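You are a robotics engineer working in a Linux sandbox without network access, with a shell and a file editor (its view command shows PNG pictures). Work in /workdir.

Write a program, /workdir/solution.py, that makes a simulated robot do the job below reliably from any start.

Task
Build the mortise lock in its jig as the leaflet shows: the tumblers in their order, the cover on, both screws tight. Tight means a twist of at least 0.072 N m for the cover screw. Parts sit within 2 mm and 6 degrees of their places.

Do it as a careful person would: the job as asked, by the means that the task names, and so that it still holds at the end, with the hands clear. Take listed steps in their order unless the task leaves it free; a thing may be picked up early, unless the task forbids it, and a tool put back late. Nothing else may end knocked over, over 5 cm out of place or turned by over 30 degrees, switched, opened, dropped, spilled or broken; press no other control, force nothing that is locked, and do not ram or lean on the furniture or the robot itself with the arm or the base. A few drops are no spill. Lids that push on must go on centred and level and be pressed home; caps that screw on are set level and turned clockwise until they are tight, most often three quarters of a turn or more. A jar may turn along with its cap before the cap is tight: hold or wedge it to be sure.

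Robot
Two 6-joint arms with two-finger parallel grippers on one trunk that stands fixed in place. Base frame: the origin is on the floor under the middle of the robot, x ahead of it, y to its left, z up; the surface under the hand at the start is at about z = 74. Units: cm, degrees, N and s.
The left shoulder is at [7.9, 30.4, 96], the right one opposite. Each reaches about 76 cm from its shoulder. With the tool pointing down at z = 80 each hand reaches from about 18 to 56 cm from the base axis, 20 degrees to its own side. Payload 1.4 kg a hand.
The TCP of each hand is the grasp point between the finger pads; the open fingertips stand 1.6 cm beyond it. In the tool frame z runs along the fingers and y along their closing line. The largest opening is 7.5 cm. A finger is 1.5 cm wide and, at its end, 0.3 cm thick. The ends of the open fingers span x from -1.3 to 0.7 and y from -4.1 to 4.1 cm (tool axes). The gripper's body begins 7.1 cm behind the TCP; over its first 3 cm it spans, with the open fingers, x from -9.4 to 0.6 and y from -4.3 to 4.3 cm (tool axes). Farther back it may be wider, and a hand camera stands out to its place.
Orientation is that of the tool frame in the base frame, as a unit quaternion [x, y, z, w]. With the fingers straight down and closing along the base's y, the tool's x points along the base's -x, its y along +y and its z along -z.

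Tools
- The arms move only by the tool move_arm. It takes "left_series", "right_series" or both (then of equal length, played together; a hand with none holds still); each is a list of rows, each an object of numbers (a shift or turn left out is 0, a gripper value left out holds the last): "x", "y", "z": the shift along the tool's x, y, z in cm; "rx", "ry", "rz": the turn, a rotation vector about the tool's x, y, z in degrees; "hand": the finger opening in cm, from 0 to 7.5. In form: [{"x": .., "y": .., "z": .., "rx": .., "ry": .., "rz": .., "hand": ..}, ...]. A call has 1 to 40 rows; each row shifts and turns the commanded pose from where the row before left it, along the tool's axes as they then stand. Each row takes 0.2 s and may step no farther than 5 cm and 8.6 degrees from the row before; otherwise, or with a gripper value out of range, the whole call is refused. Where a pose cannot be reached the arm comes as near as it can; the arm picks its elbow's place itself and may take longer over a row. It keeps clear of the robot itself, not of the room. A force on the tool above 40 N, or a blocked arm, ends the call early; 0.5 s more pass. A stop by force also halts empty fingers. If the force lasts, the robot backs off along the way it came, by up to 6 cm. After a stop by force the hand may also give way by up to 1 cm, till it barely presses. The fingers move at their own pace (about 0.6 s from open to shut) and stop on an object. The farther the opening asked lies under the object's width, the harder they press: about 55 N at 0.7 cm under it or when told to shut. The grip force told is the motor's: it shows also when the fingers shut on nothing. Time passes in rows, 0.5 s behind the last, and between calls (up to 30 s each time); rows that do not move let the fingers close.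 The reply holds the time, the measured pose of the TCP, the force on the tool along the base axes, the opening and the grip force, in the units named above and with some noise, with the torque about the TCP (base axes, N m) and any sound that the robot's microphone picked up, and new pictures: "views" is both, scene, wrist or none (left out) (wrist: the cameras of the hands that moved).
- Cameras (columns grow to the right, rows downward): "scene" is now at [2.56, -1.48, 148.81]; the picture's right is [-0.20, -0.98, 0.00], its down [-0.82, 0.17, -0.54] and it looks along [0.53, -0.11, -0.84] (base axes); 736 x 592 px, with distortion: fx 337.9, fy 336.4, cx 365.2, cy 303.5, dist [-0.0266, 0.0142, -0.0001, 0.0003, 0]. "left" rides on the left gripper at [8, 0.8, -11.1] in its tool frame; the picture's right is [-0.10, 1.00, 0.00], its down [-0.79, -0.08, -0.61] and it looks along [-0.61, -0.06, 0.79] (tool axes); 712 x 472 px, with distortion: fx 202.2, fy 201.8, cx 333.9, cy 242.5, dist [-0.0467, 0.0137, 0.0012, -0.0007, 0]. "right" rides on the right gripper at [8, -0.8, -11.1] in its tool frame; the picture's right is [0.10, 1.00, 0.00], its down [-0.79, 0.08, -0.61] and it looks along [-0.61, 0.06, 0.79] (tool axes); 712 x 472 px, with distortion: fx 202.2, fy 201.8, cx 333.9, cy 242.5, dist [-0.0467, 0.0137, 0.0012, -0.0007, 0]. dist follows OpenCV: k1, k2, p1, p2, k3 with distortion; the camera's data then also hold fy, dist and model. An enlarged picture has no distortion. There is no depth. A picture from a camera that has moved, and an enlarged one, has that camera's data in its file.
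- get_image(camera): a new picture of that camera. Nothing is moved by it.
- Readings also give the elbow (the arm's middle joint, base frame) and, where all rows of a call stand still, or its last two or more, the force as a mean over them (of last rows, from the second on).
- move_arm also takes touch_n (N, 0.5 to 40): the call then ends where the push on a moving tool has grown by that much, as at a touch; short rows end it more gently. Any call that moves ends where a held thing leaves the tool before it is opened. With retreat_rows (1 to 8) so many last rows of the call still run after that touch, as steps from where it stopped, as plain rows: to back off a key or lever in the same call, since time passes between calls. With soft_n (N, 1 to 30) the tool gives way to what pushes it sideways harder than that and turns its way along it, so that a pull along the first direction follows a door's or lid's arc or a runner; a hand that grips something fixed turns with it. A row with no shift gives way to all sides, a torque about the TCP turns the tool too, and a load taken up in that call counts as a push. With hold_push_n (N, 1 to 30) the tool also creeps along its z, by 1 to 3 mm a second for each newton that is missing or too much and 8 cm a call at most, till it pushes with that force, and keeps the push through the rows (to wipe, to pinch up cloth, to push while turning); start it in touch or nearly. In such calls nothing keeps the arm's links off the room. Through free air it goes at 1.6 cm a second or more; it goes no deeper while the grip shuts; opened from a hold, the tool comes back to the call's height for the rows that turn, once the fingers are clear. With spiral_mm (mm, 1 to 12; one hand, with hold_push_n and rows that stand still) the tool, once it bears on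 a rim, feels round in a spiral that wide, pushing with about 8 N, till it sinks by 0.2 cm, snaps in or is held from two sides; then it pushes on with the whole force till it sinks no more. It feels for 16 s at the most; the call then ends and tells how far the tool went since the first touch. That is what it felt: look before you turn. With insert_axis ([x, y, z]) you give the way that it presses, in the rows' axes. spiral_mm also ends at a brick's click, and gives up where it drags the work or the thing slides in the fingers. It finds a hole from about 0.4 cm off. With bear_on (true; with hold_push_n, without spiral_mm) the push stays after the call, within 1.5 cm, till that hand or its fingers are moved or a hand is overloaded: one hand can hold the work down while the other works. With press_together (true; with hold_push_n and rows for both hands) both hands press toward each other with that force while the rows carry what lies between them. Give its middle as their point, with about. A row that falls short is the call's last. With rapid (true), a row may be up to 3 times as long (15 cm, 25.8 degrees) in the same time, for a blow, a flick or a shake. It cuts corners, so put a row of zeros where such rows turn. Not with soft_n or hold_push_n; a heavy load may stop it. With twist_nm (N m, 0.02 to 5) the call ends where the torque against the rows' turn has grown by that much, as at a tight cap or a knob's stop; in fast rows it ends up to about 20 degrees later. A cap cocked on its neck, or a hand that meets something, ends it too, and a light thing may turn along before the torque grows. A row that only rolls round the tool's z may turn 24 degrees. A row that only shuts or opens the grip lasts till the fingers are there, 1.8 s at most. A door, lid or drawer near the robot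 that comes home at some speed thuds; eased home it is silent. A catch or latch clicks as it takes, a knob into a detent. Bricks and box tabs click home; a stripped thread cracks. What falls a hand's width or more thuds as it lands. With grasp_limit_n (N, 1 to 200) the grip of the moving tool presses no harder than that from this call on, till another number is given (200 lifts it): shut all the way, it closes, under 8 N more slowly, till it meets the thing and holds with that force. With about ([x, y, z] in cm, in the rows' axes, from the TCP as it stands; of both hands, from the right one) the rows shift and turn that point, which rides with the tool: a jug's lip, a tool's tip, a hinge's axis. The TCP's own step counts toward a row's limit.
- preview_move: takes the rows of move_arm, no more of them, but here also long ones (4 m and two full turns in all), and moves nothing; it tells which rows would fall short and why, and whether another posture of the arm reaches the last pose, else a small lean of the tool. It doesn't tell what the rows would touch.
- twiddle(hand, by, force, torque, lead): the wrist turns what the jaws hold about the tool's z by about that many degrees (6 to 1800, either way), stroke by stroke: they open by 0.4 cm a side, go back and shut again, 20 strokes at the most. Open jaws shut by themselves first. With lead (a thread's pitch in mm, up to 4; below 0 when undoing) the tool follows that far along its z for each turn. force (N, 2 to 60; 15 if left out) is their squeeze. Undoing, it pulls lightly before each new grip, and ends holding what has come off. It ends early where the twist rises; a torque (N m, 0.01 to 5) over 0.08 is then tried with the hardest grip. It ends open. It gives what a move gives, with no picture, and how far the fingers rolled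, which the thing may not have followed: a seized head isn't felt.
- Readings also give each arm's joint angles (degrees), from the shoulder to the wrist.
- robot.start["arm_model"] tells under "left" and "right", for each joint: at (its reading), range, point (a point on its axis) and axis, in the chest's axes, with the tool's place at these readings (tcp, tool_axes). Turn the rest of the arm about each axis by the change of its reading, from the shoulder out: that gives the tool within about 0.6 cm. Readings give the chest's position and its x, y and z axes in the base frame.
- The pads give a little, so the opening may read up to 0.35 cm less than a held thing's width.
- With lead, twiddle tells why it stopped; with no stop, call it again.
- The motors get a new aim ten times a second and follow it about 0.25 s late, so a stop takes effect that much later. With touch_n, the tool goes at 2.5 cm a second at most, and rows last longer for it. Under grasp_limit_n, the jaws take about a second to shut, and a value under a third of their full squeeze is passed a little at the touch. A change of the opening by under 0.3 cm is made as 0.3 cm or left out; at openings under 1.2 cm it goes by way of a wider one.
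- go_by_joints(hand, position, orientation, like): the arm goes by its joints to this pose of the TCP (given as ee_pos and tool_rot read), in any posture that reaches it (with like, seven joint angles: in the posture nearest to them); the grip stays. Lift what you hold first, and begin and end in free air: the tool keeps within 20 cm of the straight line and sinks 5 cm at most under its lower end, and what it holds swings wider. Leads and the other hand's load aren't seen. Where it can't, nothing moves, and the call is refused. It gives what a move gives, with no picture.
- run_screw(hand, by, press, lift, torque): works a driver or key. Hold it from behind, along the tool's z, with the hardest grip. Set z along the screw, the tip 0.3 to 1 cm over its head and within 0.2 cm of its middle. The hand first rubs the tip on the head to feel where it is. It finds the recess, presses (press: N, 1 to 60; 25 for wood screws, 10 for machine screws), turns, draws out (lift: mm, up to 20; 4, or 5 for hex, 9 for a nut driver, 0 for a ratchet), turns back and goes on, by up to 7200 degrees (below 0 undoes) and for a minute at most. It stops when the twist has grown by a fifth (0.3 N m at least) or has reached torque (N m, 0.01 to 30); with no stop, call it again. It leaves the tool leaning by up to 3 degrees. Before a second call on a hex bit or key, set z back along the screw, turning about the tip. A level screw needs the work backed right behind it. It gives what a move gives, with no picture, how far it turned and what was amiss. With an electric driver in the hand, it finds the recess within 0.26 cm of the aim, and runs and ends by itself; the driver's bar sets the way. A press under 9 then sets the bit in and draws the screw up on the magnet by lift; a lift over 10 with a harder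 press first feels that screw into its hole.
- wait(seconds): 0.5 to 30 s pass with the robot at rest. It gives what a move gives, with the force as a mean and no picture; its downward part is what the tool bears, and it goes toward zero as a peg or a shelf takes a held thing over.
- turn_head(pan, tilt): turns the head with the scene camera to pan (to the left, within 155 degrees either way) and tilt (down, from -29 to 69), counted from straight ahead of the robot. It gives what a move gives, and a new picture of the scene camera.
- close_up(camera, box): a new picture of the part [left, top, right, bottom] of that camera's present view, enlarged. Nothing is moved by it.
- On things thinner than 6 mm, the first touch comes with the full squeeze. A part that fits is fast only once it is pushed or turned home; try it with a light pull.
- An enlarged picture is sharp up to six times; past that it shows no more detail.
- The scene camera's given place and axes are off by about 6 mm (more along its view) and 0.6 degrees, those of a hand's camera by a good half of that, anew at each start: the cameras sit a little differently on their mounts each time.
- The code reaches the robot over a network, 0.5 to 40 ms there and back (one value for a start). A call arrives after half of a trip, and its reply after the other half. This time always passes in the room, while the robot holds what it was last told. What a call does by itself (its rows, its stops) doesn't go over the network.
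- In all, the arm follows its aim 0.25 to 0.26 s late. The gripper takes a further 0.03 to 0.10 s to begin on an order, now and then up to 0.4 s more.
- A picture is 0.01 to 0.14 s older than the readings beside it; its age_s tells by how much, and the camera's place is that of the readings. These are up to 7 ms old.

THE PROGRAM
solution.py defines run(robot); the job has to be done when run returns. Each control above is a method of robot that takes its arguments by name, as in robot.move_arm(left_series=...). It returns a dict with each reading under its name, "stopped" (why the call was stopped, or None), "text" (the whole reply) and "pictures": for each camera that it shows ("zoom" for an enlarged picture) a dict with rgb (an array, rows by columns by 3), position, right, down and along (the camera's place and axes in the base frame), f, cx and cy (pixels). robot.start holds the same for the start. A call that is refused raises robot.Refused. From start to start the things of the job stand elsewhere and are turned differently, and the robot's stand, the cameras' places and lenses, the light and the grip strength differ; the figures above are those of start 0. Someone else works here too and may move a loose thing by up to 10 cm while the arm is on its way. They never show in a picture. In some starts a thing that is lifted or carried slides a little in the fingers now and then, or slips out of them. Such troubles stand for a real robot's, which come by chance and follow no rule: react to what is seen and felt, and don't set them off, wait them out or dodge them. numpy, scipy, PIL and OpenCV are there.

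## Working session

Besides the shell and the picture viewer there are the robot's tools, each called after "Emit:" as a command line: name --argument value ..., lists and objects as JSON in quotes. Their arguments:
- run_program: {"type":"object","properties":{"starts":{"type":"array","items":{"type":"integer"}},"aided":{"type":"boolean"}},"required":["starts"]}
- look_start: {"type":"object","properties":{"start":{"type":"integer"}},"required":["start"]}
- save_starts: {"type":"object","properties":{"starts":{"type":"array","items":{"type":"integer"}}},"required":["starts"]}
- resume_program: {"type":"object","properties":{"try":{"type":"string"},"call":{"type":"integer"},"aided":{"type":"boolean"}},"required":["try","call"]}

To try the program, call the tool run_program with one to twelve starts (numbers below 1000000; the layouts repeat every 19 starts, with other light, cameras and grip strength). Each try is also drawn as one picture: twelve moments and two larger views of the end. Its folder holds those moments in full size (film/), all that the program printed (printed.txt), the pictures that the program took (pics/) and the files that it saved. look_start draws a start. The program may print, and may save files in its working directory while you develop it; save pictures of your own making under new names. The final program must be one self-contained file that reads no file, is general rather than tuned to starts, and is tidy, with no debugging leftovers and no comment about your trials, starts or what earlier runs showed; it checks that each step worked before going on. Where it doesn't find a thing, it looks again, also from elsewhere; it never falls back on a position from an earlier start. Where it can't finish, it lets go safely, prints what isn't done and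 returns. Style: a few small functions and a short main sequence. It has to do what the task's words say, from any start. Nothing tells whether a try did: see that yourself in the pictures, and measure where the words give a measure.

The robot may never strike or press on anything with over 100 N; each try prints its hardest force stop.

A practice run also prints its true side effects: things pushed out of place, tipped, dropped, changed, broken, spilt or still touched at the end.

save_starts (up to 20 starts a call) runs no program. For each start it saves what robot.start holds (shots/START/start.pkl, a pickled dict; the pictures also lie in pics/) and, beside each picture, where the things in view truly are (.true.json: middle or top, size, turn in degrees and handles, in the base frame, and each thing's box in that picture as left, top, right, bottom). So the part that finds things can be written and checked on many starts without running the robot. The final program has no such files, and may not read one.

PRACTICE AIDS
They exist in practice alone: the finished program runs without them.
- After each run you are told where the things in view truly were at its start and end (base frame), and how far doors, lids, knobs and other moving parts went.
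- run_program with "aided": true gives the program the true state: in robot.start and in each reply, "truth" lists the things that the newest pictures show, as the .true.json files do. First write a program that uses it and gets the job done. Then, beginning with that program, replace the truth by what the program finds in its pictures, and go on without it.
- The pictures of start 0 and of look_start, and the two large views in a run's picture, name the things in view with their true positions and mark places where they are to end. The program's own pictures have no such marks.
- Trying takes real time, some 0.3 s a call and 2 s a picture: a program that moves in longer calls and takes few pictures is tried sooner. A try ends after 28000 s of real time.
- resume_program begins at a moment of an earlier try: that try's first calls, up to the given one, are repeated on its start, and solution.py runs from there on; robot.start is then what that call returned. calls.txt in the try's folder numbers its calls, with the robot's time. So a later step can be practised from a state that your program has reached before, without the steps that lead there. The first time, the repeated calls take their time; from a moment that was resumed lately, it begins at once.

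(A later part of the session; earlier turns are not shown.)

Emit:
resume_program --try "056_start127" --call 837

```text
start 127: the program ran to its end; ended at 1468 s after 7 calls; force stops 0; side effects: mortise tools power is still touched; mortise tools power does not stay where it was left; picture: runs/066_start127/film.png
truly, at the start (base frame, cm): latch bolt middle [58.6, 17.1, 75.1], turned -104.0 degrees; bolt spring middle [50.3, 18.6, 75.1], turned -84.0 degrees; spindle follower middle [37.0, 19.5, 75.6], turned 150.0 degrees; return rocker middle [46.5, 30.4, 75.2], turned -129.0 degrees; throw cam middle [63.4, 29.0, 74.7], turned 19.0 degrees; clutch motor middle [46.4, 23.9, 75.2], turned -177.0 degrees; deadbolt middle [53.7, -34.9, 75.2], turned -117.0 degrees; brass tumbler middle [43.4, -37.1, 75.4], turned -95.0 degrees; black tumbler middle [42.9, -42.6, 75.4], turned -95.0 degrees; steel tumbler middle [43.9, -31.6, 75.4], turned -95.0 degrees; bolt switch middle [41.2, -58.0, 74.7], turned -94.0 degrees; mortise cover middle [39.8, -7.0, 76.2], turned -85.0 degrees; cover screw middle [41.8, -19.3, 74.3], turned -12.0 degrees; cover screw middle [48.6, -43.9, 74.9], turned 4.0 degrees; bolt parts board middle [47.6, -39.0, 74.8], turned -95.0 degrees; latch parts board middle [45.6, 20.6, 74.5], turned -84.0 degrees
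truly, at the end (base frame, cm): latch bolt middle [53.0, -4.2, 75.8], turned -89.0 degrees; deadbolt middle [54.1, -14.6, 75.8], turned -90.0 degrees; mortise cover middle [55.5, -10.0, 77.4], turned -90.0 degrees; cover screw middle [59.3, -17.8, 76.8], turned 127.0 degrees; electric cross screwdriver middle [71.8, -35.9, 98.3], turned -114.0 degrees; way bar (green end pushed in: it drives in; red: o middle [72.0, -35.7, 93.2], slid to 0.5 (shut -0.5, open 0.5); electric cross screwdriver shaft middle [73.2, -36.0, 88.0], turned to 0.1 degrees (shut 0.0, open 360.0); cross screwdriver middle [68.5, -43.3, 84.1], turned -120.0 degrees; mortise lock leaflet middle [80.4, -4.6, 87.3], turned -92.0 degrees; mortise case middle [55.4, -10.0, 76.0], turned -90.0 degrees; tool block middle [70.5, -39.7, 77.5], turned -120.0 degrees; cover plate rest middle [39.7, -7.0, 74.7], turned -85.0 degrees; latch parts board middle [45.6, 20.8, 74.5], turned -83.0 degrees; bolt parts board middle [47.5, -39.0, 74.8], turned -95.0 degrees
truly, parts that move: way bar (green end pushed in: it drives in; red: o slides from -5 (shut) to 5 (open) mm: 5 at the start, 5 to 5 on the way, 5 at the end; electric cross screwdriver shaft turns from 0 (shut) to 360 (open) degrees: 0.1 at the start, 0 to 0.1 on the way, 0.1 at the end
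```

```bash
cd /workdir/dev; d=$(ls ../runs | tail -1); echo $d; ./lg $d "^left_\|^right j\|^chest\| lock 0\|guesses\|post_obs\|^right_\|^head\|BLOCKED" | cut -c1-190
```

```text
066_start127
833 start q [-.22 46.46 70.53 -3.31 112.56 9.47] [.14 .02 .8 ] [-.16 -.52 .61] [1.7, .4, -2.0] [-.07, -.23, -.03] 1457.4
834 STOPPED move_arm stopped in row 6 (right hand): the arm was blocked; the commanded pose is now the measured one
834 6.7 q [-.23 46.04 70.16 -2.7 112.57 9.43] [.18 -.01 1.33] [-.19 -.68 .61] [1.3, .2, -1.4] [-.08, -.22, .02] 1459.8
835 then q [-.23 46.03 70.23 -2.76 112.57 9.43] [.17 -.01 1.31] [-.19 -.68 .61] [1.5, -.1, -1.4] [-.07, -.17, .01] 1460.9
836 STOPPED move_arm stopped in row 6 (right hand): the arm was blocked; the commanded pose is now the measured one
836 8.2 q [-.25 44.89 69.89 -2.3 112.4 9.09] [.48 -.08 2.66] [-.41 -1.57 .89] [.6, -.8, -2.4] [-.11, -.22, .02] 1463.3
837 then q [-.25 44.89 69.9 -2.32 112.4 9.09] [.48 -.08 2.65] [-.41 -1.57 .89] [.4, -.1, -2.9] [-.08, -.24, -.02] 1464.4
838 STOPPED move_arm stopped in row 6 (right hand): the arm was blocked; the commanded pose is now the measured one
838 9.7 q [-.26 42.07 68.77 -3.96 112.83 9. ] [2.85 -.32 7.3 ] [-.75 -7.1 .49] [-.1, -.6, -.9] [.05, -.01, -.03] 1466.7
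839 then q [-.27 42.06 68.82 -3.95 112.73 8.91] [2.81 -.32 7.26] [-.79 -7.02 .61] [-.2, -.4, -2.4] [-.03, -.04, .01] 1467.8
839 ===== end
```

```bash
cd /workdir/dev; wc -l v_*.py; cat m; ls /workdir
```

```text
   215 v_arm.py
    37 v_case.py
   192 v_cell.py
    74 v_chain.py
   176 v_drive.py
   392 v_geom.py
   434 v_hand.py
   122 v_job.py
    92 v_kit.py
    70 v_parts.py
   161 v_scene.py
  1965 total
#!/bin/bash
cd /workdir/dev; python3 mk.py v_geom v_case v_parts v_chain v_arm v_scene v_kit v_cell v_hand v_drive v_job "$@"
dev
pics
runs
shots
solution.py
start0
```

```bash
cd /workdir/dev; cat v_arm.py
```

```text
# ---------------------------------------------------------------- the arms

PLAY = np.array([0.25, 0.9, 0.2, 0.15, 0.2, 0.15])  # how far friction makes each joint trail its command
TAKE_UP = np.array([1, 10, 3, 1, 1, 1])  # how much of that builds up for each degree that it turns
GIVE = np.array([0.5, 0.75, 0.75, 4.6, 4.6, 4.6])  # how many degrees each joint yields to 1 N m
RUN_UP = np.array([0.7, -2, -1, 1.3, 1.3, 1.3])
TUCKED = np.array([0, 0, 95, 80, 90, 0])
BERTH = 4.5  # the gap that the arms keep between them, to begin with
# What an arm's readings miss: joint offsets, give per N m, the gripper's seat, the shoulder's place.
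USUAL_ERRORS = np.r_[np.zeros(6), 0, 0.08, 0.03, 0.45, 0.2, 0, np.zeros(9)]
ERROR_SPREAD = np.r_[np.full(6, 2.0), 0.01, 0.04, 0.05, 0.3, 0.3, 0.01, np.full(3, 0.1), np.full(3, 0.3), 2, 2, 0.2]


class Arm:
    """One arm with its camera. Poses are true ones, as far as the arm's errors are known."""

    def __init__(self, robot, side):
        self.robot, self.side, self.lens = robot, side, robot.start['pictures'][side]
        self.chain = Chain(robot.start['arm_model'][side], np.array(robot.start['chest position']))
        self.read(robot.start)
        self.command, self.errors, self.fixes = self.q, USUAL_ERRORS, []
        self.eye = self.mount = inv(self.chain.pose(self.q)) @ camera_pose(self.lens)
        self.parked = TUCKED + np.eye(6)[0] * np.sign(self.chain.points[0, 1]) * 80
        _, shoulder, elbow, wrist, motor, _ = self.chain.points
        lines = np.linspace(shoulder, elbow, 6)[1:], np.linspace(elbow, wrist, 6), np.array([motor, motor - 3 * self.chain.axes[4]])
        self.limbs = [np.insert(line, 3, radius, 1) for line, radius in zip(lines, (4.5, 4.5, 3.7))]
        self.shells = [Shape(np.vstack([box(-r, r, -r, r, -r, r) * 0.88 + p for *p, r in limb[[0, -1]]])) for limb in self.limbs]
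        self.load = []  # the shape in the fingers, with its pose in the tool frame
        self.other, self.berth = None, BERTH

    def read(self, reply):
        T = shift(*reply[self.side + '_ee_pos'])
        T[:3, :3] = Rotation.from_quat(reply[self.side + '_tool_rot']).as_matrix()
        self.take_pose(T, self.chain.angles(reply[self.side + '_joint angles']))
        self.width = reply[self.side + '_gripper_width']

    def take_pose(self, T, coarse):
        """Note the joint angles for a reading of the tool's pose, which is finer than theirs."""
        fine = self.chain.solve(T, coarse, 8)
        self.q = fine if np.isfinite(fine).all() else coarse

    def drive(self, rows, **options):
        """Play rows. Both arms take in the readings, for an arm at rest creeps too."""
        self.reply = self.robot.move_arm(**{self.side + '_series': rows}, **options)
        self.read(self.reply)
        self.other.read(self.reply)

    @property
    def tip(self):
        """The point that is steered with care: the pinch of the fingers, or the bit of a held driver."""
        return next((held @ TIP for shape, held in self.load if shape is DRIVER), PINCH)

    def bend(self, q, errors):
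        return errors[:6] + errors[6:12] * self.chain.torques(q)

    def links(self, q=None, errors=None):
        q, errors = self.q if q is None else q, self.errors if errors is None else errors
        return shift(*errors[18:]) @ self.chain.links(q + self.bend(q, errors))

    def tool_at(self, links, errors=None):
        return links[..., 5, :, :] @ self.chain.tool @ as_pose((self.errors if errors is None else errors)[12:18])

    def tool(self, q=None, errors=None):
        return self.tool_at(self.links(q, errors), errors)

    def joints_for(self, T, near=None, spare=0):
        q = self.chain.solve(shift(*-self.errors[18:]) @ T @ inv(as_pose(self.errors[12:18])), near, spare)
        return q - self.bend(q - self.bend(q, self.errors), self.errors)

    def learn(self, seen):
        """Take in that the tool is now seen at this pose, and explain all such sightings by the arm's errors."""
        self.fixes.append((self.q, inv(seen)))
        q, undo = map(np.array, zip(*self.fixes))

        def misfit(x):
            miss = as_six(undo @ self.tool(q, USUAL_ERRORS + x * ERROR_SPREAD)) / np.repeat([0.08, 0.2], 3)
            return np.r_[(miss / (1 + miss ** 2 / 9) ** 0.25).ravel(), x]
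        self.errors = USUAL_ERRORS + least_squares(misfit, (self.errors - USUAL_ERRORS) / ERROR_SPREAD, ftol=1e-4).x * ERROR_SPREAD

    def nudge(self, seen):
        """Take in where the fingertips are seen, for the moves near here."""
        self.errors = self.errors + np.r_[np.zeros(18), ((seen - self.tool()) @ PINCH)[:3, 3]]

    def hand(self, T=None):
        """The gripper's shapes, placed."""
        T = self.tool() if T is None else T
        return [(FINGERS[0], T @ shift(y=self.width / 2)), (FINGERS[1], T @ shift(y=-self.width / 2)), (PALM, T)]

    def body(self, q=None):
        """All of the arm's shapes and its load, placed."""
        links = self.links(q)
        T = self.tool_at(links)
        return [*self.hand(T), (CAMERA, T), *zip(self.shells, links[1:]), *[(shape, T @ held) for shape, held in self.load]]

    def balls(self, q, width=None, loaded=True):
        """The gripper, the limbs and the load as balls, for each of a stack of joint angles."""
        links = self.links(q)
        T, limbs = self.tool_at(links), [carry(links[..., k, :, :], limb) for k, limb in enumerate(self.limbs, 1)]
        load = [carry(T @ held, shape.points) for shape, held in self.load * loaded]
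        return np.concatenate([carry(T, gripper_balls(self.width if width is None else width)), *limbs, *load], -2)

    def follow(self, path, hand=None, touching=False, **options):
        """Lead the joints through path, a row for each entry, commanding them ahead by their play."""
        lead, last, rows = np.clip(self.command - self.q, -PLAY, PLAY), self.q, []
        for q in path:
            lead, last = np.clip(lead + TAKE_UP * (q - last), -PLAY, PLAY), q
            rows += self.rows(self.command, q + lead)
            self.command = q + lead
        if hand is not None:
            rows[0]['hand'] = float(hand)
        for i in range(0, len(rows), 40):
            self.drive(rows[i:i + 40], **options)
            crowded = 'meet the other arm' in self.reply['text']
            if crowded or self.reply['stopped']:
                say('  BLOCKED',self.reply['text'][:700]) # DEBUG
                self.command, self.berth = self.q, self.berth + 1.5 * crowded
                raise Blocked('the %s arm was stopped: %s' % (self.side, self.reply['stopped'] or 'the other one is near'))
        if not touching:
            self.command = self.q + lead

    def rows(self, a, b):
        step = as_six(inv(self.chain.pose(a)) @ self.chain.pose(b))
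        if norm(step[:3]) > 4.8 or norm(step[3:]) > 8.3 or np.abs(b - a).max() > 10:
            return self.rows(a, (a + b) / 2) + self.rows((a + b) / 2, b)
        return [dict(zip(('x', 'y', 'z', 'rx', 'ry', 'rz'), map(float, step)))]

    def glide(self, *stops, pace=3.5, **options):
        """Go through joint angles in turn, easing out of the start and into the end; pace is in cm a row."""
        stops = np.array([self.q, *stops])
        fine = np.vstack([np.linspace(a, b, 12, endpoint=False) for a, b in zip(stops, stops[1:])] + [stops[-1]])
        T = self.chain.pose(fine)
        steps = as_six(inv(T[:-1]) @ T[1:])
        way = np.r_[0, np.cumsum(np.maximum(np.linalg.norm(steps[:, :3], axis=1), np.linalg.norm(steps[:, 3:], axis=1) / 1.8))]
        t = np.linspace(0, 1, int(1.25 * way[-1] / pace) + 3)[1:]
        t = way[-1] * (t + t * t * (3 - 2 * t)) / 2
        self.follow(np.stack([np.interp(t, way, joint) for joint in fine.T], 1), **options)

    def reach(self, T):
        q = self.joints_for(T, self.q, 4.5)
        if not np.isfinite(q).all():
            raise Setback('the %s arm cannot reach there' % self.side)
        return q

    def move(self, T, pace=1.0, **options):
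        """A short, nearly straight move of the tool."""
        self.glide(self.reach(T), pace=pace, **options)

    def lift(self, height, **options):
        """Straight up or, where the joints don't allow that, up by the shoulder alone."""
        q = self.joints_for(shift(z=height) @ self.tool(), self.q, 4.5)
        self.glide(q if np.isfinite(q).all() else self.q + np.eye(6)[1] * height / self.levers()[1, 2], pace=1.0, **options)

    def levers(self):
        """How the tip moves for a degree of each joint."""
        T, axes, points = self.chain.joints(self.q)
        return np.radians(np.cross(axes, (T @ self.tip)[:3, 3] - points))

    def settle(self, T, sideways, upright, above=0.0, tries=6):
        """Come to rest with the tip this near to a pose, or above it on the arc along which the shoulder lowers it there.

        The joints stick, so each try begins with a run-up that leaves their friction the same. Tells whether it got there.
        """
        for gain in [1] + [0.55] * (tries - 1) + [0]:
            miss, arc = ((T - self.tool()) @ self.tip)[:3, 3], self.levers()[1]
            aside = miss[:2] - (above > 0) * arc[:2] * miss[2] / arc[2]
            if not gain or norm(aside) < sideways and abs(miss[2] + above) < upright and norm(rotvec(inv(T) @ self.tool())) < 1.2:
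                return norm(aside) < 2 * sideways
            goal = self.q + gain * (self.reach(shift(*arc * above / arc[2]) @ T) - self.q)
            self.follow(goal + np.outer([1, 1, 0.7, 0.45, 0.25, 0.1, 0], RUN_UP))

    def press(self, *stages, sink=0.0):
        """Sink by the shoulder alone, then aim at each pose in turn while pushing with the force that goes with it."""
        levers = self.levers()
        stops = [self.q - np.eye(6)[1] * sink / levers[1, 2]]
        stops += [self.reach(T) + GIVE * np.degrees(levers @ force) / 100 for T, force in stages]
        ramps = [np.linspace(a, b, 5)[1:] for a, b in zip(stops, stops[1:])]
        self.follow(np.vstack([np.linspace(self.q, stops[0], int(abs(sink) / 0.65) + 2)[1:], stops[0], *ramps]), touching=True)

    def bear(self, weight):
        """Have the joints carry that much more weight at the tip from now on."""
        self.press((self.tool(), (0, 0, weight)))
        self.command = self.q

    def grip(self, width, force=200):
        self.drive([{'hand': float(width)}], grasp_limit_n=force)

    def look(self, point, radius):
        """An enlarged picture of what lies within radius of a point."""
        frame = frame_around(self.lens, apply(inv(self.tool() @ self.eye), point), radius)
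        picture = self.robot.close_up(camera=self.side, box=frame)['pictures']['zoom']
        self.take_pose(camera_pose(picture) @ inv(self.mount), self.q)
        return View(picture, self.tool() @ self.eye)


class Setback(Exception):
    """A step did not come off."""


class Blocked(Setback):
    """An arm was stopped on its way, and has gone slack."""


def gripper_balls(width):
    return BALLS[:, :4] + np.multiply.outer(width, np.outer(BALLS[:, 4], [0, 1, 0, 0]))


def frame_around(lens, point, radius):
    """The part of a camera's picture that shows the surroundings of a point given in its own frame."""
    flat, size = point[:2] / max(point[2], 1), np.array(lens['rgb'].shape[1::-1])
    flat = flat * np.polyval([lens['dist'][1], lens['dist'][0], 1], min(flat @ flat, 3))
    half = size / 2 / np.clip(size[1] / 2 * point[2] / radius / lens['f'], 1.1, 6)
    middle = np.clip(flat * lens['f'] + [lens['cx'], lens['cy']], half, size - half)
    return [int(v) for v in np.r_[middle - half, middle + half]]
```

```bash
cd /workdir/dev; cat v_drive.py v_job.py
```

```text
# ---------------------------------------------------------------- driving the screws

DRIVEN = 0.4  # how high a screw's tip is in the lock once its head bears on the cover
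CLEAR = 8.2  # how far the driver is raised to clear its rack
WEIGHT = 5.2  # a little over the driver's, in N


def ease_of_driving(cell, arm, screw, G):
    """ease for each turn of the driver over a screw (rows) and each grasp on it (columns)."""
    poses = cell.lock @ shift(*screw.seat[:2, 3], -1) @ inv(TIP) @ screw.same
    return ease(cell, arm, cell.driver, poses[:, None], G, np.full(len(G), 4.2))


def plan_driver(cell):
    """The best arm and grasp for the driver."""
    driver = cell.driver
    G, widths, _ = driver.grasps
    merit = np.array([ease(cell, arm, driver, driver.pose, G, widths + driver.opening)
                      + sum(ease_of_driving(cell, arm, screw, G).max(0) for screw in cell.screws) for arm in cell.arms])
    if not np.isfinite(merit).any():
        raise Setback('the driver cannot be reached')
    side, k = np.unravel_index(merit.argmax(), merit.shape)
    return cell.arms[side], G[k]


def sight_driver(cell, arm, view=None):
    """Note how the driver sits in the fingers, where it turns easily about their closing line; returns its pose."""
    held = arm.load[0][1]
    arm.load = [(DRIVER, shift(held[0, 3], 0, held[2, 3]) @ turn(y=np.degrees(np.arctan2(held[0, 2], held[2, 2]))))]
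    return check_load(cell, arm, cell.driver, [view or arm.look(*load_view(arm))], (0, -5, 5, -10, 10, -16, 16),
                      (0.15, 0.01, 0.15, 0.1, 5, 0.1))


def take_driver(cell):
    """Close in on the driver, looking twice, and grip it. Returns the arm."""
    driver = cell.driver
    if driver.pose is None:
        take_stock(cell)
    arm, G = plan_driver(cell)
    travel(cell, arm, arm.joints_for(driver.pose @ G @ shift(z=-10)), hand=7.5)
    for reach, back in (3, 4), (1, 0):
        T, quality = refine([arm.look(driver.middle, 11)], DRIVER, driver.pose, shift(*driver.middle), (1, 1, 0.5, 1.5, 1.5, 5),
                            cell.blockers(but=driver), reach)
        if quality < 0.55:
            driver.pose = None
            raise Setback('the driver is not where it was')
        driver.pose = T
        arm.move(T @ G @ shift(z=-back), pace=2)
    arm.move(T @ G)
    arm.grip(0)
    if abs(arm.width - 4.2) > 0.3:
        arm.grip(7.5)
        arm.move(T @ G @ shift(z=-10), pace=2)
        raise Setback('the fingers did not close on the driver')
    arm.load, driver.pose, driver.origin = [(DRIVER, inv(arm.tool()) @ T)], None, T
    return arm


def draw_out(cell, arm, pull=WEIGHT):
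    """Draw the held driver straight up out of its rack. It binds there unless the wrist is braced for the pull."""
    driver, last = cell.driver, -np.inf
    try:
        arm.bear(pull)
        for _ in range(16):
            height = (arm.tool() - tool_for(arm, driver.origin))[2, 3]
            say('  draw',pull,((arm.tool()-tool_for(arm,driver.origin))@arm.tip)[:3,3],rotvec(arm.tool()@inv(tool_for(arm,driver.origin))),arm.reply[arm.side+'_ft_force'],arm.reply[arm.side+'_ft_torque']) # DEBUG
            if height > CLEAR - 0.6 and (sight_driver(cell, arm) - driver.origin)[2, 3] > driver.entry + 0.8:
                driver.origin = None
                return
            if height < min(last + 0.3, driver.entry):
                arm.move(arm.tool() @ turn(y=-2))
            arm.move(tool_for(arm, driver.origin, min(height + 0.8 + height / 5, CLEAR + 0.2)))
            last = height
    except Blocked:
        if pull < 2 * WEIGHT:
            return draw_out(cell, arm, pull + 1.5)
    raise Setback('the driver does not come out of its rack')


def sight_bit(cell, arm, screw):
    """Let the other camera look at the bit and the screw from two sides, and note where both are."""
    other, head, driver = arm.other, apply(screw.pose, RECESS), arm.tool() @ arm.load[0][1]
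    views = watch(cell, [other], head + [0, 0, 1.5], 4.5)
    post_observer(cell, arm, arm.q, np.linspace(head - [0, 0, 0.3], head + [0, 0, 4], 5), views[0].pose[:3, 3])
    views += watch(cell, [other], head + [0, 0, 1.5], 4.5)
    fits = [refine(views, DRIVER, driver, driver @ TIP, (0.5, 0.5, 0.4, 0.7, 0.7, 0.5), cell.things(), reach) for reach in (0.8, 2)]
    seen, quality = max(fits, key=lambda f: f[1])
    if quality < 0.55:
        raise Setback('the bit is not to be seen')
    arm.nudge(shift(*((seen - driver) @ TIP)[:3, 3]) @ arm.tool())
    tips = [cell.lock @ shift(*screw.seat[:2, 3], DRIVEN + z) for z in (0, 0.25, 0.5, 0.75)]
    fits = [refine(views, SCREW, T, T, (0.05, 0.05, 0.12, 4, 4, 1), cell.blockers(but=screw), 0.1) for T in tips]
    fits.append(refine(views, SCREW, tips[-1], tips[-1], (0.1, 0.1, 0.2, 8, 8, 1), cell.blockers(but=screw), 0.3, LEANS[:9]))
    screw.pose = max(fits, key=lambda f: f[1])[0]


def run_in(arm, bit_at, depth):
    """Set the bit in and press, which starts the driver, while the screw goes in by depth. Tells whether the clutch clicked."""
    arm.press((bit_at(-0.3), (0, 0, -2)), (bit_at(-0.45 - depth), (0, 0, -12.5)), sink=(arm.tool() - bit_at(-0.1))[2, 3])
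    heard = arm.reply['text']
    for _ in range(4):
        if 'click' not in heard:
            arm.drive([{}] * 12)
            heard += arm.reply['text']
    say('  drive','click' in heard,heard.count('clock'),((arm.tool()-bit_at(0))@arm.tip)[:3,3],rotvec(arm.tool()@inv(bit_at(0))),arm.reply[arm.side+'_ft_force']) # DEBUG
    arm.follow(np.linspace(arm.command, arm.q, 4))
    heard += arm.reply['text']
    arm.lift(1.8)
    return 'click' in heard


def tighten(cell, arm, screw):
    """Press the driver onto a screw till its clutch clicks and the head is seen to bear on the cover."""
    def bit_at(height):
        return tool_for(arm, shift(*apply(screw.pose, RECESS)) @ inv(TIP) @ rotation, height)
    merit = ease_of_driving(cell, arm, screw, inv(arm.load[0][1])[None])[:, 0]
    rotation, clicked = turn(z=yaw_of(cell.lock)) @ screw.same[merit.argmax()], False
    travel(cell, arm, arm.joints_for(bit_at(3.5), spare=3))
    post_observer(cell, arm, arm.reach(bit_at(1.3)), apply(screw.pose, np.linspace((0, 0, 1.5), (0, 0, 6), 5)))
    for _ in range(7):
        sight_driver(cell, arm)
        arm.settle(bit_at(0), 0.25, 0.3, above=1.3)
        sight_bit(cell, arm, screw)
        say('  screw',as_six(inv(cell.lock)@screw.pose),as_six(arm.load[0][1])) # DEBUG
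        depth = (inv(cell.lock) @ screw.pose)[2, 3] - DRIVEN
        if clicked and depth < 0.15:
            screw.tight = True
            return arm.move(bit_at(3.5))
        if arm.settle(bit_at(0), 0.08, 0.22, above=0.4, tries=12):
            clicked = run_in(arm, bit_at, max(depth, 0))
        else:
            arm.lift(1.5)
    raise Setback('the %s does not get tight' % screw.name)


def find_hole(cell, arm):
    """Look at the rack from a step back, and feel for its hole with the bit, which slides forward as it lands."""
    driver = cell.driver
    travel(cell, arm, arm.joints_for(tool_for(arm, cell.rack @ shift(x=-10) @ driver.seat, CLEAR + 0.5)))
    view = arm.look(apply(cell.rack, (0, -3, 3)), 12)
    sight_driver(cell, arm, view)
    rack, quality = refine([view], RACK, cell.rack, cell.rack, (1, 1, 0.1, 0.5, 0.5, 5), arm.body(), 3)
    if quality < 0.45:
        raise Setback('the rack is not to be seen')
    cell.rack = rack
    for angle, distance in [(0, 0), *product(range(0, 360, 60), [0.55]), *product(range(0, 360, 30), [1.1])]:
        home = shift(*apply(turn(z=angle), (distance, 0, 0)) + rack[:3, 3] - [0.25, 0, 0]) @ turn(z=yaw_of(rack)) @ driver.seat
        arm.move(tool_for(arm, home, CLEAR), pace=2)
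        arm.settle(tool_for(arm, home, driver.entry), 0.15, 0.3, above=0.6)
        for depth, sink in (2, 1.0), (3, 0):
            arm.press((tool_for(arm, home, driver.entry - depth), (0, 0, -0.5)), sink=sink)
            miss = ((arm.tool() - tool_for(arm, home, driver.entry)) @ arm.tip)[:3, 3]
            say('  rack',miss) # DEBUG
            if miss[2] < -1.2:
                driver.origin = home
                return
            if norm(miss[:2]) > 0.7:
                break
        arm.follow([arm.q])
    raise Setback('the driver does not go into its rack')


def put_driver_back(cell, arm):
    """Lower the driver into its rack, and let go."""
    driver = cell.driver
    if driver.origin is None:
        find_hole(cell, arm)
    for height in np.arange((arm.tool() - tool_for(arm, driver.origin))[2, 3] - 1, -1.4, -1.2):
        arm.move(tool_for(arm, driver.origin, max(height, -0.2)))
        say('  lower',((arm.tool()-tool_for(arm,driver.origin))@arm.tip)[:3,3],rotvec(arm.tool()@inv(tool_for(arm,driver.origin)))) # DEBUG
    arm.bear(-WEIGHT / 2)
    arm.grip(7.5)
    arm.load, driver.pose = [], driver.origin
    arm.move(arm.tool() @ shift(z=-10), pace=2)


# ---------------------------------------------------------------- the job

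def holder(cell, part):
    """The arm that has a part in its fingers, if any. One that has slipped out over the lock is looked for there."""
    for arm in cell.arms:
        if arm.load:
            arm.grip(0, part.squeeze)
            if arm.width > 0.2:
                return arm
            print('The %s has slipped out.' % part.name)
            point, arm.load, part.tumbled = load_view(arm)[0], [], len(part.bases) > 1
            arm.lift(HOVER, hand=4)
            if cell.over_lock(point):
                spot(cell, arm, part, np.r_[point[:2], cell.lock[2, 3] + 1], 5)


def deliver(cell, arm, part, goal):
    """Take the held part to a seat or a place on the bench; with no goal, anywhere that is free."""
    if goal is None:
        set_aside(cell, arm, part)
    elif cell.over_lock(goal[:3, 3]):
        put_in(cell, arm, part, goal)
    else:
        put_down(cell, arm, part, goal)


def shift_part(cell, part, choose):
    """Carry a part once, as choose plans it. One that a setback has left in the fingers gets a second chance at its goal."""
    arm = holder(cell, part)
    if arm:
        goal, part.goal = part.goal, None
        return deliver(cell, arm, part, goal)
    if part.pose is None:
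        search_for(cell, part)
    plan = not part.done and approach(cell, part, choose)
    if plan:
        arm, G, width, goal = plan
        grasp(cell, arm, part, G, width, goal)
        deliver(cell, arm, part, part.goal)


def uncover(cell):
    """Lay the cover elsewhere if it lies on other parts, or may be hiding a tumbler."""
    cover, others = cell.cover, [p for p in cell.parts if p is not cell.cover and p.shape is not SCREW]
    if cover.pose is None or any(clearance([(COVER, cover.pose)], carry(p.pose, p.shape.points)) < 1.5 if p.pose is not None
                                 else p.raised for p in others):
        shift_part(cell, cover, choose_relay)
        take_stock(cell)


def fit_part(cell, part):
    """Take a part to its seat, by way of better places on the bench where no one grasp serves."""
    for _ in range(6):
        shift_part(cell, part, choose_move)
        if part.done:
            return
    raise Setback('the %s cannot be taken in a way that suits its seat' % part.name)


def drive_screws(cell):
    """Take the driver, tighten both screws with it, and put it back."""
    arm = holder(cell, cell.driver) or take_driver(cell)
    loose = [screw for screw in cell.screws if not screw.tight]
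    if loose and cell.driver.origin is not None:
        draw_out(cell, arm)
    for screw in loose:
        tighten(cell, arm, screw)
    put_driver_back(cell, arm)


def persist(cell, step, *subject):
    """Go through a step, and take it up again after each setback, a few times over."""
    for left in range(8, -1, -1):
        try:
            step(cell, *subject)
            break
        except (Setback, cell.robot.Refused) as setback:
            say(trace()) # DEBUG
            print('Setback:', setback)
            if not left:
                raise Setback(setback)
    for arm in cell.arms:
        arm.berth = BERTH


def stand_down(cell):
    """Put down whatever a hand still holds, and move the hands clear."""
    for arm in cell.arms:
        if arm.load and arm.width > 0.2:
            part = next(p for p in [*cell.parts, cell.driver] if p.shape is arm.load[0][0] and p.pose is None)
            put_driver_back(cell, arm) if part is cell.driver else set_aside(cell, arm, part)
        arm.load = []
    park(cell)


def run(robot):
    cell = Cell(robot)
    try:
        persist(cell, take_stock)
        for arm in cell.arms:
            persist(cell, calibrate, arm)
        mark('uncover') # DEBUG
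        persist(cell, uncover)
        for part in cell.parts:
            mark(part.name) # DEBUG
            if part is cell.screws[0]:
                persist(cell, take_stock)
            persist(cell, fit_part, part)
        mark('driver') # DEBUG
        persist(cell, drive_screws)
    except Setback as setback:
        print('Giving up:', setback)
    except Exception: say(trace()) # DEBUG
    mark('end') # DEBUG
    try:
        persist(cell, stand_down)
    except Setback as setback:
        print('The hands are not clear:', setback)
    undone = ['fit the ' + p.name for p in cell.parts if not p.done] + ['tighten the ' + s.name for s in cell.screws if not s.tight]
    print('Not done: ' + ', '.join(undone) if undone else 'The lock is built.')
```

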